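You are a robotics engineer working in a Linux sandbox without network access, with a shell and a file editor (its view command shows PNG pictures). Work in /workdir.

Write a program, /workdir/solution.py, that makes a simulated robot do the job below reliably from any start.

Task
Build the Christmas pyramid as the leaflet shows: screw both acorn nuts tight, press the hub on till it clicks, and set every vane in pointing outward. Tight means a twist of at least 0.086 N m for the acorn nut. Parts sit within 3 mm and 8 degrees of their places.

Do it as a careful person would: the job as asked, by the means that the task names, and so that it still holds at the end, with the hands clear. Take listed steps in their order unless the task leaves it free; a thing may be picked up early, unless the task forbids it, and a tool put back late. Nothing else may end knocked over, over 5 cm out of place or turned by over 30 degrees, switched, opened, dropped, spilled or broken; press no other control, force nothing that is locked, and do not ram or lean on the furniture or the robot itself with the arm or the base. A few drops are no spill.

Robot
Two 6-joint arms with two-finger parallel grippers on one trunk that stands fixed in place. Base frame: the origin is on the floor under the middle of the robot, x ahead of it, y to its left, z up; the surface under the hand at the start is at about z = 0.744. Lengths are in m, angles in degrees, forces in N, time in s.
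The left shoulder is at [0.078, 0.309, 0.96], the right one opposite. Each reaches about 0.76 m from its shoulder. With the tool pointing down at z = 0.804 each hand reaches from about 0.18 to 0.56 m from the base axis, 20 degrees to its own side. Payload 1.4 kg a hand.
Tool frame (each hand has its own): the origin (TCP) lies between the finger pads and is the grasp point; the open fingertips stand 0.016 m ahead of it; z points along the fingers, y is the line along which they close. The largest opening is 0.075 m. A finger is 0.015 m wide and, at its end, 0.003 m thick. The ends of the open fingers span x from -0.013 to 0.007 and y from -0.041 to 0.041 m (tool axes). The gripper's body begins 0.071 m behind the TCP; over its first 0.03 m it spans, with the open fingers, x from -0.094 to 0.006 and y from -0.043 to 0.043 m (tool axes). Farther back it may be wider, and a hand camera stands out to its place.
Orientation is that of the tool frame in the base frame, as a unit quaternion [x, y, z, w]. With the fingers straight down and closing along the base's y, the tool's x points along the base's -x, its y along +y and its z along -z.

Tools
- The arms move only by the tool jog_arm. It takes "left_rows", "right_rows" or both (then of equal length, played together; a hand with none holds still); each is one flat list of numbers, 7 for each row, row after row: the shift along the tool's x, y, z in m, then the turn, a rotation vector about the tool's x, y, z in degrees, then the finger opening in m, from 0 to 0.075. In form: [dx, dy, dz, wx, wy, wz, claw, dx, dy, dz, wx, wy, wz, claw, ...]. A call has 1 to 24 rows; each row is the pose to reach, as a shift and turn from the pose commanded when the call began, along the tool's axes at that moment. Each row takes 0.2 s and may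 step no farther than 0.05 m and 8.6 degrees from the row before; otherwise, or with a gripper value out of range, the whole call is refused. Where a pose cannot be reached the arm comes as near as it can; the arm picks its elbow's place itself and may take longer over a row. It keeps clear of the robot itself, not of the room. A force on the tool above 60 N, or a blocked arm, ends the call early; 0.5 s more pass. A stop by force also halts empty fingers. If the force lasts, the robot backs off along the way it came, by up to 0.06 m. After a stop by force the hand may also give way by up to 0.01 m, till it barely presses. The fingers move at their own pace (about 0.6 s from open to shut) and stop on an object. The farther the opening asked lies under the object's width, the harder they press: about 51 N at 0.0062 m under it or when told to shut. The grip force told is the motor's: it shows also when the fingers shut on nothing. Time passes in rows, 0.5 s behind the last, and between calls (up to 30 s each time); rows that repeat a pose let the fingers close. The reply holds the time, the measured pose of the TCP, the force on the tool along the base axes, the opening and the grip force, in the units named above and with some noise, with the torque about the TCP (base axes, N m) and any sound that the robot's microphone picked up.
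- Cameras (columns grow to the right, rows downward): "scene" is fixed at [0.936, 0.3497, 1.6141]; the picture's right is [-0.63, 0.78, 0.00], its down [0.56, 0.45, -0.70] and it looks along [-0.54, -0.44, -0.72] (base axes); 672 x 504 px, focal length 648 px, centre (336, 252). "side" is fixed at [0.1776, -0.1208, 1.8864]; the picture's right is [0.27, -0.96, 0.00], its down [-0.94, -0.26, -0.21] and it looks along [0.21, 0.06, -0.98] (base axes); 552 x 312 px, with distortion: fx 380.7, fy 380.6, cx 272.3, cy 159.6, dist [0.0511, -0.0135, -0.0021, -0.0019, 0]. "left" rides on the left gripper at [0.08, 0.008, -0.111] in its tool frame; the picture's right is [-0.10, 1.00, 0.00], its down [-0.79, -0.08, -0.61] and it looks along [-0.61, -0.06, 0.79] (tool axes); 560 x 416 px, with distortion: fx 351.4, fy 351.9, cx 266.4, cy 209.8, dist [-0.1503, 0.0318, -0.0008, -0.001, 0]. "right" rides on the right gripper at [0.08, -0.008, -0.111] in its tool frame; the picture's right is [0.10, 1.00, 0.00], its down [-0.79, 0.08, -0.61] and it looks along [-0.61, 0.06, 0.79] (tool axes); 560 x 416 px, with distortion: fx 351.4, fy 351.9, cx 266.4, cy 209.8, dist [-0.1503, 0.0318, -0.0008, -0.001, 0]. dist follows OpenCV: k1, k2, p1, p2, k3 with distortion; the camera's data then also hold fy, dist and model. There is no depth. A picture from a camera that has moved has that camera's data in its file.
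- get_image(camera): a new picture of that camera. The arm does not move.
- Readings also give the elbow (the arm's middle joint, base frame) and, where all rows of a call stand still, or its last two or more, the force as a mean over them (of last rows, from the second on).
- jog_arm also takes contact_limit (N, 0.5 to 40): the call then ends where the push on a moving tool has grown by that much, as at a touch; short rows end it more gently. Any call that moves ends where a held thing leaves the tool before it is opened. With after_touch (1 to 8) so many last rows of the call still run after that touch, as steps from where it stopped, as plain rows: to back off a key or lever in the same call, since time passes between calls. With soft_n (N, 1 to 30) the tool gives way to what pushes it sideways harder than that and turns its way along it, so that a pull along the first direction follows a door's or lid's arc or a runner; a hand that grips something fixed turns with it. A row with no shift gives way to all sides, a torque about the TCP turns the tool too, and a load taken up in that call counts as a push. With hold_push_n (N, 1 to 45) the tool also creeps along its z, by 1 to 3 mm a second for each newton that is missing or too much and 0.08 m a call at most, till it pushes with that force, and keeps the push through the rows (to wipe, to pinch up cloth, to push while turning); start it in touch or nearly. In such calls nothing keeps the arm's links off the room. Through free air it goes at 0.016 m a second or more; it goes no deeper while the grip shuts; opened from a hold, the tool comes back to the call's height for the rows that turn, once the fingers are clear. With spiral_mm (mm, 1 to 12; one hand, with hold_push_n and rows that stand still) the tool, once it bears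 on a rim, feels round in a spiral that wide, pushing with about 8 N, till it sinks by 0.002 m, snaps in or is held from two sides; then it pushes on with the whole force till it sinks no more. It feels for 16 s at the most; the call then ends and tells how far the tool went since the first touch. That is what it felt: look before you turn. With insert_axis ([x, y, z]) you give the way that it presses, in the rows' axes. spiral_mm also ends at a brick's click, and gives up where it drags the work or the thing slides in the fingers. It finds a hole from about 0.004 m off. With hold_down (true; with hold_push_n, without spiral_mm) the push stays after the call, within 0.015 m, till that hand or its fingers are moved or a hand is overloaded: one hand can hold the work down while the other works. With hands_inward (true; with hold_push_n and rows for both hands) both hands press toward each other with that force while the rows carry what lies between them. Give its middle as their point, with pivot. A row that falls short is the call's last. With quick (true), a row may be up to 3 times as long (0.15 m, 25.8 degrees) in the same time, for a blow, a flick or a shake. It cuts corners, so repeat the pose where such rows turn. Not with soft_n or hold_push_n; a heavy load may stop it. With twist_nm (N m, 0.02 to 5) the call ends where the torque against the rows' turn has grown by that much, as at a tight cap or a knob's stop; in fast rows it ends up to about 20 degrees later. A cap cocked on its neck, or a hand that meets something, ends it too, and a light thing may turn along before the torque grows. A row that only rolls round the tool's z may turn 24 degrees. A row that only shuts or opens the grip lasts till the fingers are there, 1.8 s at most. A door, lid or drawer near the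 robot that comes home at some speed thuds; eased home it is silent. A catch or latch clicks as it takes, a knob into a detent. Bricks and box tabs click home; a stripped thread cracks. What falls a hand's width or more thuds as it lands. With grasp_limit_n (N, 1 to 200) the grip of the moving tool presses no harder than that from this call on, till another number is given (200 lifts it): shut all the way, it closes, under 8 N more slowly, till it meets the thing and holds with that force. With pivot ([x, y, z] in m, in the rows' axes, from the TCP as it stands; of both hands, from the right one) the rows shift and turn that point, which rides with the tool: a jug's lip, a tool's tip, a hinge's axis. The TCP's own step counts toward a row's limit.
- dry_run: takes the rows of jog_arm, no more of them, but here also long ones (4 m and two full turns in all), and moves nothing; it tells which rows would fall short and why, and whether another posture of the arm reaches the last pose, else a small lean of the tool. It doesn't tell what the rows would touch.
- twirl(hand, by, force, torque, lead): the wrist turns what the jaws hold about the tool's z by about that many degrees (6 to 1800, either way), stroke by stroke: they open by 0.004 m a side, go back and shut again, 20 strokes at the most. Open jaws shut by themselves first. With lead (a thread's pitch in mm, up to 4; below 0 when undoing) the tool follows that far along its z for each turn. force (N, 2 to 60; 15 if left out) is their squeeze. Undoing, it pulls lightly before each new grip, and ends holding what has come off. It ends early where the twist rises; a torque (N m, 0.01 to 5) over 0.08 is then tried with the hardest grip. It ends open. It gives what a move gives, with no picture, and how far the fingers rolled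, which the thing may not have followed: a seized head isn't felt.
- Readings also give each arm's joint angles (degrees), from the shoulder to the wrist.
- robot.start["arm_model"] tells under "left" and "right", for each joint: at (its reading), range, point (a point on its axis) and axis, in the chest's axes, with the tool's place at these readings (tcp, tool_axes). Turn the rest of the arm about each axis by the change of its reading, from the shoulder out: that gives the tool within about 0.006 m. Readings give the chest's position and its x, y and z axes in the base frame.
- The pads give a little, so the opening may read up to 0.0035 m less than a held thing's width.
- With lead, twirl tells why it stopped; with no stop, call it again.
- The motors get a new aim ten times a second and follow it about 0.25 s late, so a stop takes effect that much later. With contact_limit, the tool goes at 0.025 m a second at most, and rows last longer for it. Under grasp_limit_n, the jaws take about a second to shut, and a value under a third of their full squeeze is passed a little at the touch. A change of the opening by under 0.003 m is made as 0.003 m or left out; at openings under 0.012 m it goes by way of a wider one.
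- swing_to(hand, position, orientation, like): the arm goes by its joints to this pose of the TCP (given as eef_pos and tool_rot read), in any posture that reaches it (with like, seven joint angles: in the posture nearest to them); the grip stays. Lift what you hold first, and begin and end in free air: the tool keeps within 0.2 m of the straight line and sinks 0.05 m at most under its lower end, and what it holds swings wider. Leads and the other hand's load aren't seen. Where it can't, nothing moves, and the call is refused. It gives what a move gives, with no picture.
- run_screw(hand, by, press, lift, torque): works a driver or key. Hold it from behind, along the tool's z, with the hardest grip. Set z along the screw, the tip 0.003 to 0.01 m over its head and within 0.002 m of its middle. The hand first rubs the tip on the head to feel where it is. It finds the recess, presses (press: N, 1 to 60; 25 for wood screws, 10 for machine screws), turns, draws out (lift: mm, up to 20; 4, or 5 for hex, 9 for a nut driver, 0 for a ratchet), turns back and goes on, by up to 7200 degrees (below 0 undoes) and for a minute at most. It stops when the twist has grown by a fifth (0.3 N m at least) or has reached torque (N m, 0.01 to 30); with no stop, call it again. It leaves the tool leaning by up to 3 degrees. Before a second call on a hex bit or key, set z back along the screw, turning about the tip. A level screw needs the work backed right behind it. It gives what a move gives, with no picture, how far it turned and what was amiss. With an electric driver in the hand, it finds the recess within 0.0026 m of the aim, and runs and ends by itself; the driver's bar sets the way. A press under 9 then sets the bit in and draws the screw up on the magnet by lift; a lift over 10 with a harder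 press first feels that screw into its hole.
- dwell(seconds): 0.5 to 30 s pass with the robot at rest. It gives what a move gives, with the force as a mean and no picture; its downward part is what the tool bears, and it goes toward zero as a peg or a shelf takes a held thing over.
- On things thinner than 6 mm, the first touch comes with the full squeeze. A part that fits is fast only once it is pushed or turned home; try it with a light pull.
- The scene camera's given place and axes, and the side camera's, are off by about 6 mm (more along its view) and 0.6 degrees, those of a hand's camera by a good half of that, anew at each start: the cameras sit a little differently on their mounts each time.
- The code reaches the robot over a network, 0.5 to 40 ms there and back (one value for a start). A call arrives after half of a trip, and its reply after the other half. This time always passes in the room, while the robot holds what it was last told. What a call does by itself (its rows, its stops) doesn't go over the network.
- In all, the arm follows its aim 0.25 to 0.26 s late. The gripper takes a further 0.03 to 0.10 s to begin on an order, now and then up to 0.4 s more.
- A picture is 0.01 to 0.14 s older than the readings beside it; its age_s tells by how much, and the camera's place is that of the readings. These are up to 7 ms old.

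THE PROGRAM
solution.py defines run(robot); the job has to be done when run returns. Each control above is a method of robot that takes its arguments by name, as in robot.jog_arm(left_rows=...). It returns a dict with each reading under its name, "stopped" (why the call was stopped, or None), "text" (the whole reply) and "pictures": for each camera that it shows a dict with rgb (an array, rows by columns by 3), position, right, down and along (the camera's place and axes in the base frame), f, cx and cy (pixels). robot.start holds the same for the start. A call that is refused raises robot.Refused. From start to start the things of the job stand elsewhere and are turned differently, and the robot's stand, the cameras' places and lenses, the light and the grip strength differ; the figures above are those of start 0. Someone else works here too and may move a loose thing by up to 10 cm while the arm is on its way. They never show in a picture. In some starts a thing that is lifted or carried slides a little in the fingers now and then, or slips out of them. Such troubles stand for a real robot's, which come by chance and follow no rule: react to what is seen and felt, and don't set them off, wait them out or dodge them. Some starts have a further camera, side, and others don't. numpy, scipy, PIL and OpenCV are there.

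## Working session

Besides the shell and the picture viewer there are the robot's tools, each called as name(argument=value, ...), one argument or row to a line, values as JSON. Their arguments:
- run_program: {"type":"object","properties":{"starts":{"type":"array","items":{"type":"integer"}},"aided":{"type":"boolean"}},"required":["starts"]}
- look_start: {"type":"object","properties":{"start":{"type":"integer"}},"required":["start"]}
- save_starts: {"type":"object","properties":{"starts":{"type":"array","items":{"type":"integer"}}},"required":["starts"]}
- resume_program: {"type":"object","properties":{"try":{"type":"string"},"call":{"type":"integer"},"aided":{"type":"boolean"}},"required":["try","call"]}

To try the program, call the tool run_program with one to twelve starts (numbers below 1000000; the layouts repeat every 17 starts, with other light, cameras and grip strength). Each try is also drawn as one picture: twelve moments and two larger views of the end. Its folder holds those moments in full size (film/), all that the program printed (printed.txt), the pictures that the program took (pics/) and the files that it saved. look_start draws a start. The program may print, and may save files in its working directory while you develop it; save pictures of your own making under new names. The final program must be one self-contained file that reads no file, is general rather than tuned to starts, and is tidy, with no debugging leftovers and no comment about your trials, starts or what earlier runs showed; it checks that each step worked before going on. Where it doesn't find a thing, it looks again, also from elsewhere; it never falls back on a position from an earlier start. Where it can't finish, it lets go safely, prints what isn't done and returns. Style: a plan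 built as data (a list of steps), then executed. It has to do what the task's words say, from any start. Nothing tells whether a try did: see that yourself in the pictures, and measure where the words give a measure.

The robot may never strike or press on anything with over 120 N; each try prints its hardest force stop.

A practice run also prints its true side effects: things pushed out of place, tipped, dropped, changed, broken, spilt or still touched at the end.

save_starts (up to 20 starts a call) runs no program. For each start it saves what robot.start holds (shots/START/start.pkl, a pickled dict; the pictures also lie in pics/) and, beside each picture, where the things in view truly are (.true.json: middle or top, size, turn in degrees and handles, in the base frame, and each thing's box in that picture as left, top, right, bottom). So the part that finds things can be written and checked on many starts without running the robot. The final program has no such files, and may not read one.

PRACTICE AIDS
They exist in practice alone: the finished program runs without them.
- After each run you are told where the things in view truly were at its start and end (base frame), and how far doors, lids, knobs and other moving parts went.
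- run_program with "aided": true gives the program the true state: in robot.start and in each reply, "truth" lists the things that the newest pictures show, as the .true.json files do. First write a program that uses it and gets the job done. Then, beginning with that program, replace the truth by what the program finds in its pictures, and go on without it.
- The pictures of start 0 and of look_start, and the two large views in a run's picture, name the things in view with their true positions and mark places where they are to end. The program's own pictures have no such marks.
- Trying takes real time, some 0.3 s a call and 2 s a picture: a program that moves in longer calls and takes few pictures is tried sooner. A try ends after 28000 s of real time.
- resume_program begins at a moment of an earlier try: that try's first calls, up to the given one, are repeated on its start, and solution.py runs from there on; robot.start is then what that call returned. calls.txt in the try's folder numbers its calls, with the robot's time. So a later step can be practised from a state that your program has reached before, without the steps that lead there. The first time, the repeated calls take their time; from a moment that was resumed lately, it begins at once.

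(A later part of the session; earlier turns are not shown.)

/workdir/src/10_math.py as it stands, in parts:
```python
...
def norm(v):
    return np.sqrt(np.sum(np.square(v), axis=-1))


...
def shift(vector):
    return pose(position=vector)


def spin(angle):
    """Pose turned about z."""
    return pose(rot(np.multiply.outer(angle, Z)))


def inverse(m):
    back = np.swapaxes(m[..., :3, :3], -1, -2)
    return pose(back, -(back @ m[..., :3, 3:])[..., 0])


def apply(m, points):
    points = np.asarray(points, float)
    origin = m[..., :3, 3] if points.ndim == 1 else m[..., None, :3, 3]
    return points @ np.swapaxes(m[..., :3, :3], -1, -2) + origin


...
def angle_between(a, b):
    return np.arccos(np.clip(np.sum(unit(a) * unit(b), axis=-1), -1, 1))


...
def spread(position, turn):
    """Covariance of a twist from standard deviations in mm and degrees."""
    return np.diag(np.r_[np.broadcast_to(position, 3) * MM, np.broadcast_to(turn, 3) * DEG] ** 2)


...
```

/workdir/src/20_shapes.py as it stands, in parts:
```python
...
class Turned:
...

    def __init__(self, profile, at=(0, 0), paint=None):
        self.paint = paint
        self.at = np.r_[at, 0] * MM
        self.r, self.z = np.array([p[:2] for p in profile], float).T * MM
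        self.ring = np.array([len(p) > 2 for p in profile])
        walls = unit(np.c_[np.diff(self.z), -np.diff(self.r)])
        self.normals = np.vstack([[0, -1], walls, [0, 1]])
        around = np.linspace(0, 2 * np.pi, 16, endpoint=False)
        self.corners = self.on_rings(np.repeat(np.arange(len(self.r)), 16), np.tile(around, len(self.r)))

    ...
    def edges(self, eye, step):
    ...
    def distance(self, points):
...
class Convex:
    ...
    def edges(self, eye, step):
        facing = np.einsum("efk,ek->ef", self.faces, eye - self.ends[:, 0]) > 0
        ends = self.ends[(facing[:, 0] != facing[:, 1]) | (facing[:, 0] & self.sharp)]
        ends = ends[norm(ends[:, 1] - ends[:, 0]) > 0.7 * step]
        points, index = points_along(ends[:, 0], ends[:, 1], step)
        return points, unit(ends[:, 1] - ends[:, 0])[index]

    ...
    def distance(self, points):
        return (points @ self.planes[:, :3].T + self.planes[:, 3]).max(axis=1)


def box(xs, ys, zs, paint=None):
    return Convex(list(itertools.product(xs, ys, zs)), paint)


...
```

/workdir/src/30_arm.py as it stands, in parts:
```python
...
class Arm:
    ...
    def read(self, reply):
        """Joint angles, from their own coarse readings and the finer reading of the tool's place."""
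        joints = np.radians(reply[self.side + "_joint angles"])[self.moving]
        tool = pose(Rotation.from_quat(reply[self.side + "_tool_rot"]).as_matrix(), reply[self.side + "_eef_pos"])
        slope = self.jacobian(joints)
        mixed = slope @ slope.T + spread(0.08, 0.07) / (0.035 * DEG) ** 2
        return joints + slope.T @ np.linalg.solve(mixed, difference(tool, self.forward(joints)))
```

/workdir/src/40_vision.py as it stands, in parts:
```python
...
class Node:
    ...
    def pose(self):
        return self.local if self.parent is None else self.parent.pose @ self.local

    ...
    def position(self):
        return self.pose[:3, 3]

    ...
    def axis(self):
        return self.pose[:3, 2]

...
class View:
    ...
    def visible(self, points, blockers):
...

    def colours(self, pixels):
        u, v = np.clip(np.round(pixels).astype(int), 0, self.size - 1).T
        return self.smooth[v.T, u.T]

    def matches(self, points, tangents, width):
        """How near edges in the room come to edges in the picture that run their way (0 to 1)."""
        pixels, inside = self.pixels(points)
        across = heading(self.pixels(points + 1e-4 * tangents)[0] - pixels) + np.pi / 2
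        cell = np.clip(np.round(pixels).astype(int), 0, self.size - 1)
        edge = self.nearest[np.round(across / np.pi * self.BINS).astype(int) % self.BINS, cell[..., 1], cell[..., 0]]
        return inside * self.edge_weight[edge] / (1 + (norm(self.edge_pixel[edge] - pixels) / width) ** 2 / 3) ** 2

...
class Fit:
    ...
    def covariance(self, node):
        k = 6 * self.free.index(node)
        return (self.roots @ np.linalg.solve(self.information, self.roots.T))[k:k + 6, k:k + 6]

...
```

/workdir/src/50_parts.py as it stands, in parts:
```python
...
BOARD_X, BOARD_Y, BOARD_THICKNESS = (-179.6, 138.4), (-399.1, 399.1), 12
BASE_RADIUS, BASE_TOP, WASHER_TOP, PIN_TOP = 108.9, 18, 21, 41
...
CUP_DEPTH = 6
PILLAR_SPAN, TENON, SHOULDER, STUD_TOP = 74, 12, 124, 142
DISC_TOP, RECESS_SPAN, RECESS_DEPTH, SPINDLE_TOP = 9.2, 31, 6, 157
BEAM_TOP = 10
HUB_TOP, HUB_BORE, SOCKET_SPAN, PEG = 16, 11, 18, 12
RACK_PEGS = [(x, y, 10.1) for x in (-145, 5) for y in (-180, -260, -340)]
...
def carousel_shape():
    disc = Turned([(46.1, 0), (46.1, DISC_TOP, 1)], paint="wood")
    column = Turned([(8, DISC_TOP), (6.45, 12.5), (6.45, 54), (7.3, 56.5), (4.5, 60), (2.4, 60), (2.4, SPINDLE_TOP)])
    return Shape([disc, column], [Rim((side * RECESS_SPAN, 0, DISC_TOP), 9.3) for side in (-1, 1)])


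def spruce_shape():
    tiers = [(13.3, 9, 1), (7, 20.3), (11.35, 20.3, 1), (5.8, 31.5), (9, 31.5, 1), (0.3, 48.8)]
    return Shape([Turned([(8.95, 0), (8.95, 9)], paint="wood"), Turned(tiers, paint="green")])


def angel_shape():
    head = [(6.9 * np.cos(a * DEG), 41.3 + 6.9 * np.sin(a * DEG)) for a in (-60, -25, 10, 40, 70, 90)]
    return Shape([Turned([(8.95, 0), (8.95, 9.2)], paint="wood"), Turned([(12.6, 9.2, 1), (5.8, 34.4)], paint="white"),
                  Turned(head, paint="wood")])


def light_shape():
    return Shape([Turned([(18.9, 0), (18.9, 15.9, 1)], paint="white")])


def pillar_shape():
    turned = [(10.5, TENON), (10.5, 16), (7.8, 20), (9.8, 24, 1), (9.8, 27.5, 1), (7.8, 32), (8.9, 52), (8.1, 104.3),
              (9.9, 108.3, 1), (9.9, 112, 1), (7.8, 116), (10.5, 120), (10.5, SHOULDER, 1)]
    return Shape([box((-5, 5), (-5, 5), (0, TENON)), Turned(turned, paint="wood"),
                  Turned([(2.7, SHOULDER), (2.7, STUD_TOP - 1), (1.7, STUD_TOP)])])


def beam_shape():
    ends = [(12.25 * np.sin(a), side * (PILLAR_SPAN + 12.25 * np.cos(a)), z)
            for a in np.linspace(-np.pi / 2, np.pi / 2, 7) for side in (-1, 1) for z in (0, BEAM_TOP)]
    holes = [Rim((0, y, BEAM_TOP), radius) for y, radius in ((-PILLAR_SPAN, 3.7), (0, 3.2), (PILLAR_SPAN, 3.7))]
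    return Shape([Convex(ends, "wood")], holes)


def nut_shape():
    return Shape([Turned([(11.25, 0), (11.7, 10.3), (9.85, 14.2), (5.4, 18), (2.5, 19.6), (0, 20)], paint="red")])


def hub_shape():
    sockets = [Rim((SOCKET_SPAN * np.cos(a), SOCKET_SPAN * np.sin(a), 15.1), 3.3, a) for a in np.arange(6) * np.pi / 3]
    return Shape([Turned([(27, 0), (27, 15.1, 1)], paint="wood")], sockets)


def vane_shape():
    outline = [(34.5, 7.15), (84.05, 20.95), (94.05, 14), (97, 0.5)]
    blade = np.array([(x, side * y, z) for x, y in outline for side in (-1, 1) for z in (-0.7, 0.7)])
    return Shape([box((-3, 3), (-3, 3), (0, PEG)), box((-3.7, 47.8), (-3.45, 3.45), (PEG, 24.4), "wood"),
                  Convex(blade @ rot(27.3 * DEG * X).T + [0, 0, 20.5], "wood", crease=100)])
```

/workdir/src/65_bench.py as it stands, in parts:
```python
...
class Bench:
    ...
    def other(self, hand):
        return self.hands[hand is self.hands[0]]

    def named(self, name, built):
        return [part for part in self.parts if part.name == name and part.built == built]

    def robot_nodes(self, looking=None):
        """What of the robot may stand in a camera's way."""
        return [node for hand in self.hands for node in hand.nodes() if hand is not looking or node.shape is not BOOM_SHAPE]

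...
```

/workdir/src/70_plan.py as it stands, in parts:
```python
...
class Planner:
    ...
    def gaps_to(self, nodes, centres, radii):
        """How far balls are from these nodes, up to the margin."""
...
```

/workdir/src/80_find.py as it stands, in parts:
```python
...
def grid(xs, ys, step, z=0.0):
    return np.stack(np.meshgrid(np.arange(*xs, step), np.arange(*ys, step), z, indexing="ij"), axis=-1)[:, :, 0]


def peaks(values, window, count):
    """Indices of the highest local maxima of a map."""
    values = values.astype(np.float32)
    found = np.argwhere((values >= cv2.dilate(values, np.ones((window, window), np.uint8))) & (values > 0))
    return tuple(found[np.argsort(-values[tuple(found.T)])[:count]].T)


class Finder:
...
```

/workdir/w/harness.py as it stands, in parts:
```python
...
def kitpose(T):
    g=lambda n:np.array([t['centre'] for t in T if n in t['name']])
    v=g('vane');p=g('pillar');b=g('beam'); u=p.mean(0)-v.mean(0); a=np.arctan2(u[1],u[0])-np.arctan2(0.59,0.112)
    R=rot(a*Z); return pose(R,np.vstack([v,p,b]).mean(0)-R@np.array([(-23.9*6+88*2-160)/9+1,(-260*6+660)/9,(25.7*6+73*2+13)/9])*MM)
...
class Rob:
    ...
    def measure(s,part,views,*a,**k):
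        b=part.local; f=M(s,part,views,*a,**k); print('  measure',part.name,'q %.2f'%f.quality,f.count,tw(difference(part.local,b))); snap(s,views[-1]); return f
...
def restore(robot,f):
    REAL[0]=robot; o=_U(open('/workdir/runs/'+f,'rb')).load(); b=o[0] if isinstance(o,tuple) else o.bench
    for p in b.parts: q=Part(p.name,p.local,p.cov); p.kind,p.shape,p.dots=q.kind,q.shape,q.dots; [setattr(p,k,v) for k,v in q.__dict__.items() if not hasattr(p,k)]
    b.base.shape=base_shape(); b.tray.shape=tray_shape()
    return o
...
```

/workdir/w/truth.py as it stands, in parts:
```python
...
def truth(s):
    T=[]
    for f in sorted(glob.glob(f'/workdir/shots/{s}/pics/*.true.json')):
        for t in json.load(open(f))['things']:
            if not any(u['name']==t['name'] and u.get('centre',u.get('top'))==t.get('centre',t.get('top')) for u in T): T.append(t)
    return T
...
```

View /workdir/w/a.png

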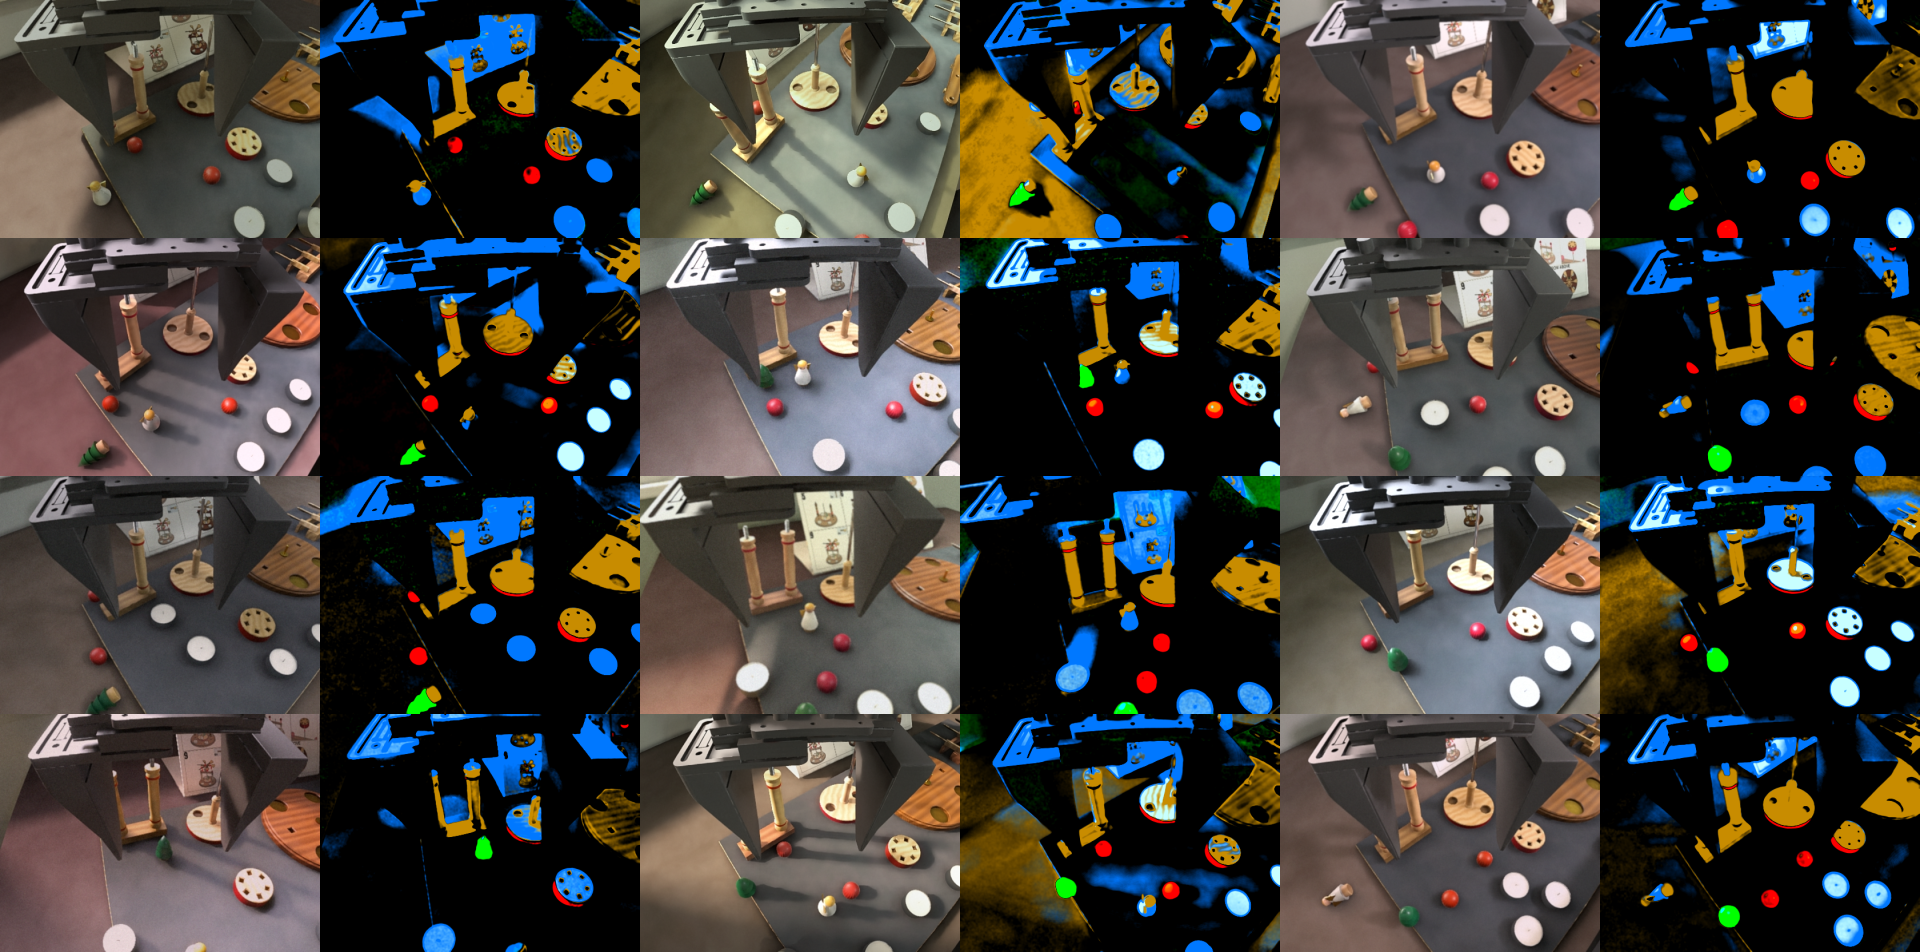

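```bash
cd /workdir && python3 - <<'E'
import re
p='src/20_shapes.py'; s=open(p).read()
s=s.replace(", paint=None","").replace("        self.paint = paint\n","").replace(", paint)",")")
open(p,'w').write(s)
p='src/50_parts.py'; s=open(p).read()
s=re.sub(r', paint="\w+"','',s).replace(', "wood"','').replace("HUB_TOP, HUB_BORE, SOCKET_SPAN, PEG = 16, 11, 18, 12","HUB_TOP, HUB_BORE, SOCKET_SPAN, PEG = 15.5, 8.5, 18, 12")
open(p,'w').write(s)
p='src/40_vision.py'; s=open(p).read()
a=s.index("    def colours(self"); b=s.index("    def matches(")
s=s[:a]+'''    def painted(self, paint, size):
        """How much each pixel looks red, green or pale (0 to 1); a pale patch is at most size pixels wide."""
        logs = np.log(self.smooth + 8)
        cast = np.median(logs[::4, ::4] - logs[::4, ::4, 1:2], axis=(0, 1))
        red, green, blue = np.moveaxis(logs - 0.7 * cast, -1, 0)
        if paint == "red":
            return np.clip((red - green - np.maximum(green - blue, 0) - 0.25) / 0.25, 0, 1)
        if paint == "green":
            return np.clip((green - np.maximum(red, blue - 0.05) - 0.04) / 0.12, 0, 1)
        return np.clip((cv2.morphologyEx(red, cv2.MORPH_TOPHAT, np.ones((size, size), np.uint8)) - 0.1) / 0.35, 0, 1)

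'''+s[b:]
open(p,'w').write(s)
E
cat > src/55_kinds.py <<'E'


# A grip: where the pads lie on the part (mm), how wide the part is there and how wide the jaws open for it,
# the turns about the part's axis that it allows, the way back to be clear of the part, and how it is liked.
Grip = namedtuple("Grip", "point width opening yaws back cost")
# A patch of colour that a part is spotted by: its paint, middle and radius (mm).
Patch = namedtuple("Patch", "paint point radius")
# A kind of part: its shape, how many turns about its axis look alike (0: all), its weight and the squeeze
# that holds it (N), how deep it goes into or over its seat (mm), its patch, the tilts about x and y in which
# it may come to lie besides standing, and its grips.
Kind = namedtuple("Kind", "shape folds weight squeeze depth patch rests grips")

ANY_YAW, HALF_TURNS = tuple(range(0, 360, 15)), (0, 180)
KINDS = {
    "carousel": Kind(carousel_shape(), 2, 0.5, 30, PIN_TOP - WASHER_TOP, Patch("pale", (0, 0, 9), 44), [(0, 106)],
                     [Grip((0, 0, 44), 13, 36, ANY_YAW, 50, 0), Grip((0, 0, 135), 4.8, 30, ANY_YAW, 45, 1)]),
    "hub": Kind(hub_shape(), 6, 0.2, 30, HUB_BORE, Patch("pale", (0, 0, 12), 26), [(0, 20), (0, 90), (0, 180)],
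                [Grip((0, 0, 10), 54, 72, ANY_YAW, 30, 0)]),
    "tea light": Kind(light_shape(), 0, 0.14, 12, CUP_DEPTH, Patch("pale", (0, 0, 13), 18), [(0, 28), (0, 90)],
                      [Grip((0, 0, z), 37.8, 56, ANY_YAW, 30, (z - 13.5) / 4) for z in (13.5, 15.5)]),
    "spruce": Kind(spruce_shape(), 0, 0.06, 25, RECESS_DEPTH, Patch("green", (0, 0, 21), 12), [(0, 101)],
                   [Grip((0, 0, 21), 23.5, 42, ANY_YAW, 48, 0)]),
    "nut": Kind(nut_shape(), 0, 0.05, 20, 3, Patch("red", (0, 0, 10), 11), [(0, 90), (0, 125)],
                [Grip((0, 0, 11), 23.4, 40, ANY_YAW, 32, 0)]),
    "angel": Kind(angel_shape(), 0, 0.06, 25, RECESS_DEPTH, Patch("pale", (0, 0, 21), 12), [(0, 99)],
                  [Grip((0, 0, 17), 24.5, 42, ANY_YAW, 52, 0)]),
    "pillar": Kind(pillar_shape(), 4, 0.25, 30, TENON, Patch("pale", (0, 0, 62), 50), [(0, 90)],
                   [Grip((0, 0, 112), 20.5, 42, ANY_YAW, 50, 0)]),
    "beam": Kind(beam_shape(), 2, 0.25, 30, WASHER_TOP + SPINDLE_TOP - (BASE_TOP - TENON + SHOULDER),
                 Patch("pale", (0, 0, 8), 60), [(0, 90)],
                 [Grip((0, y, 8), 24.5, 44, (90, 270), 60, abs(y) / 20) for y in (0, -18, 18)]),
    "vane": Kind(vane_shape(), 1, 0.04, 25, PEG, Patch("pale", (70, 0, 20), 22), [(-45, 0), (125, 0), (160, 0)],
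                 [Grip((x, 0, 21), 6.9, 22, HALF_TURNS, 35, 0) for x in (11, 17)]),
}


class Part(Node):
    """A piece of the kit. Once it is built in, it rides on the piece that holds it."""

    def __init__(self, name, where, cov=None):
        self.kind, self.built = KINDS[name], False
        super().__init__(where, cov, shape=self.kind.shape, name=name)
        low, high = self.shape.corners.min(axis=0), self.shape.corners.max(axis=0)
        axes = [np.linspace(a, b, 2 * int((b - a) / (14 * MM)) + 3) for a, b in zip(low, high)]
        dots = np.stack(np.meshgrid(*axes), axis=-1).reshape(-1, 3)
        self.dots = dots[self.shape.distance(dots, 4 * MM) < 2.5 * MM]
E
cat >> src/80_find.py <<'E'

    def seeds(self, patch, views):
        """Places where the views agree on a patch of this paint and size, and on no known thing."""
        bench, step = self.bench, 4 * MM
        places = apply(bench.kit.pose, grid((-0.26, 0.24), (-0.56, 0.6), step))
        places[..., 2] = bench.floor(places) + 12 * MM
        total, count = np.zeros(places.shape[:2]), np.zeros(places.shape[:2])
        for view in views:
            coarse = grid((4, view.size[0] + 4), (4, view.size[1] + 4), 8)[..., :2]
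            rays, height = view.rays(coarse), view.camera.position[2] - bench.kit.position[2] - MM
            ends = view.camera.position + rays * height / np.maximum(-rays[:, 2:], 0.25)
            clear = view.visible(ends, view.blockers + [thing for thing in bench.things if thing is not bench.base])
            clear = (clear & (rays[:, 2] < -0.35)).reshape(coarse.shape[:2])
            pixels, seen = view.pixels(places)
            u, v = pixels[seen].astype(int).T
            weights = cv2.blur(clear.astype(np.float32), (3, 3))[u // 8, v // 8] ** 4
            size = int(np.clip(2.6 * patch.radius * MM * view.focal[0] / height, 30, 200))
            total[seen] += weights * view.painted(patch.paint, size)[v, u]
            count[seen] += weights
        near, far = (cv2.GaussianBlur(total / (count + 0.4), (0, 0), k * patch.radius * MM / step) for k in (0.5, 1.2))
        return places[peaks(near - 0.8 * far - 0.04, 7, 14)]

    def lies(self, part, seed, views):
        """The likeliest ways for a part to rest with its patch near the seed."""
        kind, found = part.kind, []
        turns = list(spin(np.radians(np.arange(0, 360 / kind.folds, 12) if kind.folds else [0])))
        standing, yaws = len(turns), spin(np.radians(np.arange(0, 360, 30 if part.shape.radius < 0.05 else 12)))
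        turns += [yaw @ pose(rot(np.r_[rest, 0] * DEG)) for rest in kind.rests for yaw in yaws]
        reach = max(8, 0.3 * kind.patch.radius) * MM
        shifts = grid((-reach, reach + MM), (-reach, reach + MM), 2.6 * MM).reshape(-1, 1, 3)
        for turn in turns:
            where = shift(seed) @ turn @ shift(-np.array(kind.patch.point) * MM)
            where = shift(-self.bench.height_over_floor(part.shape, where) * Z) @ where
            scores = 0
            for view in views:
                points, tangents = part.shape.edges(apply(inverse(where), view.camera.position), part.shape.radius / 9)
                scores += view.matches(apply(where, points) + shifts, apply(turn, tangents), 2.0).mean(axis=1)
            found.append((scores.max(), shift(shifts[np.argmax(scores), 0]) @ where))
        groups = (found[:standing], 1), (found[standing:], 2)
        return [where for group, count in groups for _, where in sorted(group, key=lambda entry: -entry[0])[:count]]

    def examine(self, name, seed, views):
        """The part of this kind that best explains the edges round a seed, and how well it does."""
        bench, part = self.bench, Part(name, shift(seed))
        probes = seed + grid((-0.012, 0.013), (-0.012, 0.013), 0.012).reshape(-1, 3)
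        worth = [view.visible(probes, view.blockers + bench.things).mean() / norm(view.camera.position - seed) for view in views]
        views = [views[k] for k in np.argsort(worth)[::-1][:3] if worth[k] > 0]
        best = (0.0, part.local, part.cov)
        for where in self.lies(part, seed, views) if views else ():
            part.local = where
            fit = bench.measure(part, views, spread(4, 3 if where[2, 2] > 0.99 else 9), tries=16)
            merit = fit.quality * fit.count / (fit.count + 10) + 0.03 * (part.axis[2] > 0.99)
            if merit > best[0] and abs(bench.height_over_floor(part.shape, part.pose)) < 14 * MM:
                best = (merit, part.local, 3 * fit.covariance(part))
        merit, part.local, part.cov = best
        inside = self.planner.gaps_to(bench.parts, apply(part.pose, part.dots), 0.0) < -MM
        return merit * (inside.mean() < 0.15), part

    def spot(self, name, count, views):
        """Adds up to count parts of a kind that these views show."""
        parts, doubtful = self.bench.parts, []
        goal = len(parts) + count
        for seed in self.seeds(KINDS[name].patch, views):
            if len(parts) < goal:
                merit, part = self.examine(name, seed, views)
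                part.merit = merit
                if merit > 0.62:
                    parts.append(part)
                elif merit > 0.45:
                    doubtful.append((merit, part))
        for _, part in sorted(doubtful, key=lambda entry: -entry[0]):
            if len(parts) < goal and all(norm(part.middle - other.middle) > 20 * MM for other in parts):
                parts.append(part)
E
python3 - <<'E'
p='/workdir/src/65_bench.py'; s=open(p).read()
s=s.replace('''    def robot_nodes(self''','''    def floor(self, points):
        """The height of the table, the board or the base under points."""
        x, y, _ = np.moveaxis(apply(inverse(self.kit.pose), points), -1, 0) / MM
        on_board = (x > BOARD_X[0]) & (x < BOARD_X[1]) & (y > BOARD_Y[0]) & (y < BOARD_Y[1])
        on_base = norm((points - self.base.position)[..., :2]) < BASE_RADIUS * MM
        return self.kit.position[2] + np.where(on_base, BASE_TOP, np.where(on_board, 0, -BOARD_THICKNESS)) * MM

    def height_over_floor(self, shape, where):
        corners = apply(where, shape.corners)
        return np.min(corners[:, 2] - self.floor(corners))

    def robot_nodes(self''')
open(p,'w').write(s)
E
cat > w/t21.py <<'E'
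from harness import *
X0=Finder.examine; log=[]
def ex(s,n,seed,v): m,p=X0(s,n,seed,v); log.append(m); return m,p
Finder.examine=ex
for a in sys.argv[1:]:
    d=glob.glob('runs/0%s_start%s'%tuple(a.split('.')))[0]; s=int(a.split('.')[1])
    b,V=restore(None,d[5:]+'/ck_s.pkl'); P=Planner(b); F=Finder(b,P); T=truth(s); t=time.time(); out=[]; ims=[]
    for n,c in(('carousel',1),('hub',1),('tea light',4),('spruce',1),('nut',2),('angel',1)):
        log.clear(); F.spot(n,c,V[2:7]); o=n[:3].upper()+('!!MISSING' if len(b.named(n,False))<c else '')
        for p in b.named(n,False):
            tt=sorted([u for u in T if n in u['name']],key=lambda u:norm(u['centre']-p.middle)); log.remove(p.merit)
            o+=' %.2f/%d'%(p.merit,angle_between(p.axis,Z)/DEG)
            if tt: o+='(%d,%.0fmm)'%(tt[0]['tilt'],norm(apply(inverse(kitpose(T)),tt[0]['centre'])-apply(inverse(b.kit.pose),p.middle))/MM)
        out.append(o+(' [%d<%.2f]'%(len(log),max(log)) if log else ''))
    print(s,'%.0fs'%(time.time()-t),' '.join(out),flush=True); pickle.dump((b,V),open(f'w/found{s}.pkl','wb'))
E
export OMP_NUM_THREADS=1; (python3 w/t21.py 29.{0,1,2,3,4,6} > /tmp/a.txt 2>&1 &  python3 w/t21.py 29.{7,8,9,10,11,12} > /tmp/b.txt 2>&1; wait); cat /tmp/a.txt /tmp/b.txt
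```

```text
0 16s CAR 0.76/0(0,2mm) [1<0.16] HUB 0.83/0 TEA 0.72/1(0,2mm) 0.77/1(0,1mm) 0.70/22(22,2mm) 0.53/6(0,343mm) [10<0.47] SPR 0.53/0(0,1mm) NUT 0.80/0 0.81/3 ANG 0.82/0(0,1mm) [3<0.44]
1 21s CAR!!MISSING [14<0.38] HUB 0.83/0 TEA 0.78/0(0,3mm) 0.78/0(0,1mm) 0.74/32(32,1mm) 0.59/87(32,311mm) [10<0.56] SPR 0.71/101(101,1mm) NUT 0.71/0 0.74/0 ANG 0.78/0(0,1mm) [12<0.47]
2 8s CAR 0.76/0(0,2mm) [1<0.41] HUB 0.77/0 TEA 0.69/3(0,2mm) 0.73/1(0,6mm) 0.62/2(0,1mm) 0.57/20(36,7mm) [10<0.53] SPR 0.63/101(101,1mm) NUT 0.72/2 0.68/139 ANG 0.74/0(0,3mm)
3 15s CAR 0.82/0(0,1mm) [8<0.37] HUB 0.87/0 [2<0.34] TEA 0.80/6(0,2mm) 0.77/1(0,2mm) 0.77/0(0,1mm) 0.83/6(0,3mm) [7<0.43] SPR 0.69/101(101,1mm) NUT 0.77/2 0.83/0 ANG 0.48/91(0,473mm) [13<0.42]
4 32s CAR 0.45/104(0,438mm) [13<0.39] HUB 0.86/0 [11<0.48] TEA 0.85/2(0,2mm) 0.73/20(21,2mm) 0.83/0(0,2mm) 0.76/0(0,2mm) [7<0.47] SPR 0.72/0(0,1mm) NUT 0.85/0 0.83/2 ANG 0.84/0(0,1mm)
6 8s CAR 0.85/0(0,2mm) [2<0.33] HUB 0.85/0 [2<0.49] TEA 0.72/0(0,2mm) 0.73/1(0,2mm) 0.82/12(0,3mm) 0.77/0(0,3mm) [3<0.41] SPR 0.69/0(0,3mm) NUT 0.82/2 0.76/0 ANG 0.76/99(99,2mm)
7 19s CAR 0.46/105(0,382mm) [13<0.42] HUB 0.86/0 [6<0.43] TEA 0.64/0(0,2mm) 0.65/0(0,0mm) 0.65/0(0,1mm) 0.59/0(0,2mm) [10<0.53] SPR 0.53/99(101,2mm) NUT 0.67/0 0.65/0 ANG 0.72/99(99,1mm)
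8 18s CAR 0.75/0(0,4mm) [2<0.43] HUB 0.56/169 [13<0.47] TEA 0.83/0(0,1mm) 0.82/3(0,2mm) 0.68/2(0,2mm) 0.68/28(29,1mm) [3<0.44] SPR 0.60/0(0,3mm) NUT 0.64/1 0.66/0 ANG 0.67/0(0,1mm)
9 17s CAR!!MISSING [14<0.40] HUB 0.79/0 [10<0.48] TEA 0.65/1(0,1mm) 0.77/0(0,2mm) 0.84/6(0,2mm) 0.70/0(0,1mm) [1<0.37] SPR 0.72/0(0,1mm) NUT 0.78/1 0.81/0 ANG 0.68/98(99,1mm)
10 19s CAR!!MISSING [14<0.38] HUB 0.85/0 TEA 0.79/2(0,2mm) 0.82/7(0,5mm) 0.81/0(0,1mm) 0.48/16(0,358mm) [10<0.48] SPR 0.70/0(0,1mm) NUT 0.69/130 0.61/126 [4<0.41] ANG!!MISSING [14<0.44]
11 12s CAR!!MISSING [14<0.35] HUB 0.52/96 [13<0.50] TEA 0.76/31(30,2mm) 0.80/4(0,2mm) 0.72/1(0,1mm) 0.76/1(0,2mm) [10<0.55] SPR 0.71/1(0,1mm) NUT 0.81/2 0.84/0 ANG 0.82/0(0,1mm)
12 11s CAR 0.83/0(0,1mm) [1<0.25] HUB 0.89/1 TEA 0.75/0(0,2mm) 0.82/6(0,1mm) 0.85/0(0,2mm) 0.85/3(0,1mm) [2<0.32] SPR 0.70/0(0,2mm) NUT 0.84/2 0.85/1 ANG 0.78/99(99,1mm)
```

```bash
cd /workdir && python3 - <<'E'
p='src/40_vision.py'; s=open(p).read()
s=s.replace('''    def painted(self, paint, size):
        """How much each pixel looks red, green or pale (0 to 1); a pale patch is at most size pixels wide."""
        logs = np.log(self.smooth + 8)
        cast = np.median(logs[::4, ::4] - logs[::4, ::4, 1:2], axis=(0, 1))
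        red, green, blue = np.moveaxis(logs - 0.7 * cast, -1, 0)
''','''    def painted(self, paint, pixels):
        """How much each of these pixels looks red, green or paler than most of them (0 to 1)."""
        logs = np.log(self.smooth + 8)
        cast = np.median(logs[::4, ::4] - logs[::4, ::4, 1:2], axis=(0, 1))
        red, green, blue = (logs[pixels[:, 1], pixels[:, 0]] - 0.7 * cast).T
''').replace("np.clip((cv2.morphologyEx(red, cv2.MORPH_TOPHAT, np.ones((size, size), np.uint8)) - 0.1) / 0.35, 0, 1)","np.clip(red - np.median(red) + 0.1, 0, 1)")
open(p,'w').write(s)
p='src/80_find.py'; s=open(p).read()
a=s.index("            u, v = pixels[seen]"); b=s.index("    def lies(")
s=s[:a]+'''            pixels = pixels.astype(int)
            seen[seen] = cv2.erode(clear.astype(np.uint8), None)[tuple(pixels[seen].T // 8)] > 0
            if seen.any():
                total[seen] += view.painted(patch.paint, pixels[seen])
                count += seen
        means = []
        for scale in (0.5, 1.3):
            sums = [cv2.GaussianBlur(a, (0, 0), scale * patch.radius * MM / step) for a in (total, count)]
            means.append(sums[0] / (sums[1] + 0.15))
        self.debug = total / (count + 0.01), count
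        return places[peaks(means[0] - means[1] - 0.03, 7, 10)]

'''+s[b:]
open(p,'w').write(s)
s=open('w/t21.py').read()
s+="    cv2.imwrite(f'/tmp/m{s}.png',np.dstack([F.debug[0]*255,F.debug[0]*255,F.debug[0]*255+np.clip(2-F.debug[1],0,2)*50]).clip(0,255)[::-1,::-1])\n"
open('w/t21.py','w').write(s)
E
export OMP_NUM_THREADS=1; (python3 w/t21.py 29.{0,1,2,3,4,6} > /tmp/a.txt 2>&1 &  python3 w/t21.py 29.{7,8,9,10,11,12} > /tmp/b.txt 2>&1; wait); cat /tmp/a.txt /tmp/b.txt | sed 's/(0,[0-3]mm)//g'; python3 -c "
import cv2,numpy as np
I=[cv2.imread(f'/tmp/m{s}.png') for s in (0,1,2,3,4,6,7,8,9,10,11,12)]
cv2.imwrite('w/a.png',np.vstack([np.hstack(I[k:k+4]) for k in (0,4,8)]))"
```

```text
0 18s CAR 0.76/0 [9<0.48] HUB 0.83/0 TEA 0.77/1 0.70/22(22,2mm) 0.72/1 0.65/26(26,2mm) SPR 0.53/0 [1<0.27] NUT 0.81/3 0.80/0 ANG 0.82/0 [7<0.49]
[ WARN:0@18.814] global loadsave.cpp:1063 imwrite_ Unsupported depth image for selected encoder is fallbacked to CV_8U.
1 5s CAR 0.82/0 HUB 0.83/0 TEA 0.78/0 0.74/32(32,1mm) 0.77/0 0.82/5 SPR 0.71/101(101,1mm) NUT 0.75/0 0.71/0 ANG 0.47/94(0,289mm) [9<0.43]
2 8s CAR 0.76/0 HUB 0.77/0 TEA 0.73/1(0,6mm) 0.69/3 0.62/2 0.57/20(36,7mm) [6<0.53] SPR 0.63/101(101,1mm) NUT 0.72/2 0.68/139 ANG 0.74/0
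3 7s CAR 0.82/0 [4<0.40] HUB 0.87/0 TEA 0.77/1 0.77/0 0.80/5 0.83/6 SPR 0.69/101(101,1mm) NUT 0.77/2 0.83/0 ANG 0.48/89(0,322mm) [9<0.44]
4 6s CAR 0.85/0(0,4mm) HUB 0.86/0 [2<0.44] TEA 0.85/2 0.83/0 0.76/0 0.73/20(21,2mm) [2<0.45] SPR 0.72/0 NUT 0.85/0 0.83/2 ANG 0.84/0
6 3s CAR 0.85/0 HUB 0.85/0 TEA 0.72/0 0.82/12 0.73/1 0.78/0 SPR 0.69/0 NUT 0.83/2 0.77/0 ANG 0.76/99(99,2mm)
7 5s CAR 0.77/0 HUB 0.86/0 [4<0.38] TEA 0.64/0 0.64/0 0.65/0 0.64/2 SPR 0.53/99(101,2mm) NUT 0.67/0 0.65/0 ANG 0.72/99(99,1mm)
[ WARN:0@5.844] global loadsave.cpp:1063 imwrite_ Unsupported depth image for selected encoder is fallbacked to CV_8U.
8 6s CAR 0.78/0(0,4mm) HUB 0.56/169 [9<0.43] TEA 0.82/3 0.68/28(29,1mm) 0.83/0 0.69/2 SPR 0.60/0 [1<0.26] NUT 0.64/1 0.66/0 ANG 0.66/0
9 7s CAR 0.84/0 HUB 0.79/0 TEA 0.70/0 0.65/1 0.77/0 0.84/6 SPR 0.72/0 NUT 0.78/1 0.81/0 ANG 0.67/98(99,1mm)
10 4s CAR 0.81/0 HUB 0.85/0 TEA 0.78/18(0,4mm) 0.79/2 0.81/0 0.82/8(0,4mm) SPR 0.70/0 NUT 0.69/130 0.61/126 [1<0.36] ANG 0.69/0 [8<0.44]
11 5s CAR 0.86/0 HUB 0.86/0 [2<0.38] TEA 0.77/0 0.72/1 0.80/4 0.76/31(30,2mm) SPR 0.71/1 NUT 0.81/2 0.84/0 ANG 0.82/0
12 6s CAR 0.83/0 HUB 0.89/1 TEA 0.84/3 0.82/5 0.88/1 0.75/0 SPR 0.70/0 NUT 0.85/1 0.84/2 ANG 0.79/99(99,1mm) [5<0.41]
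```

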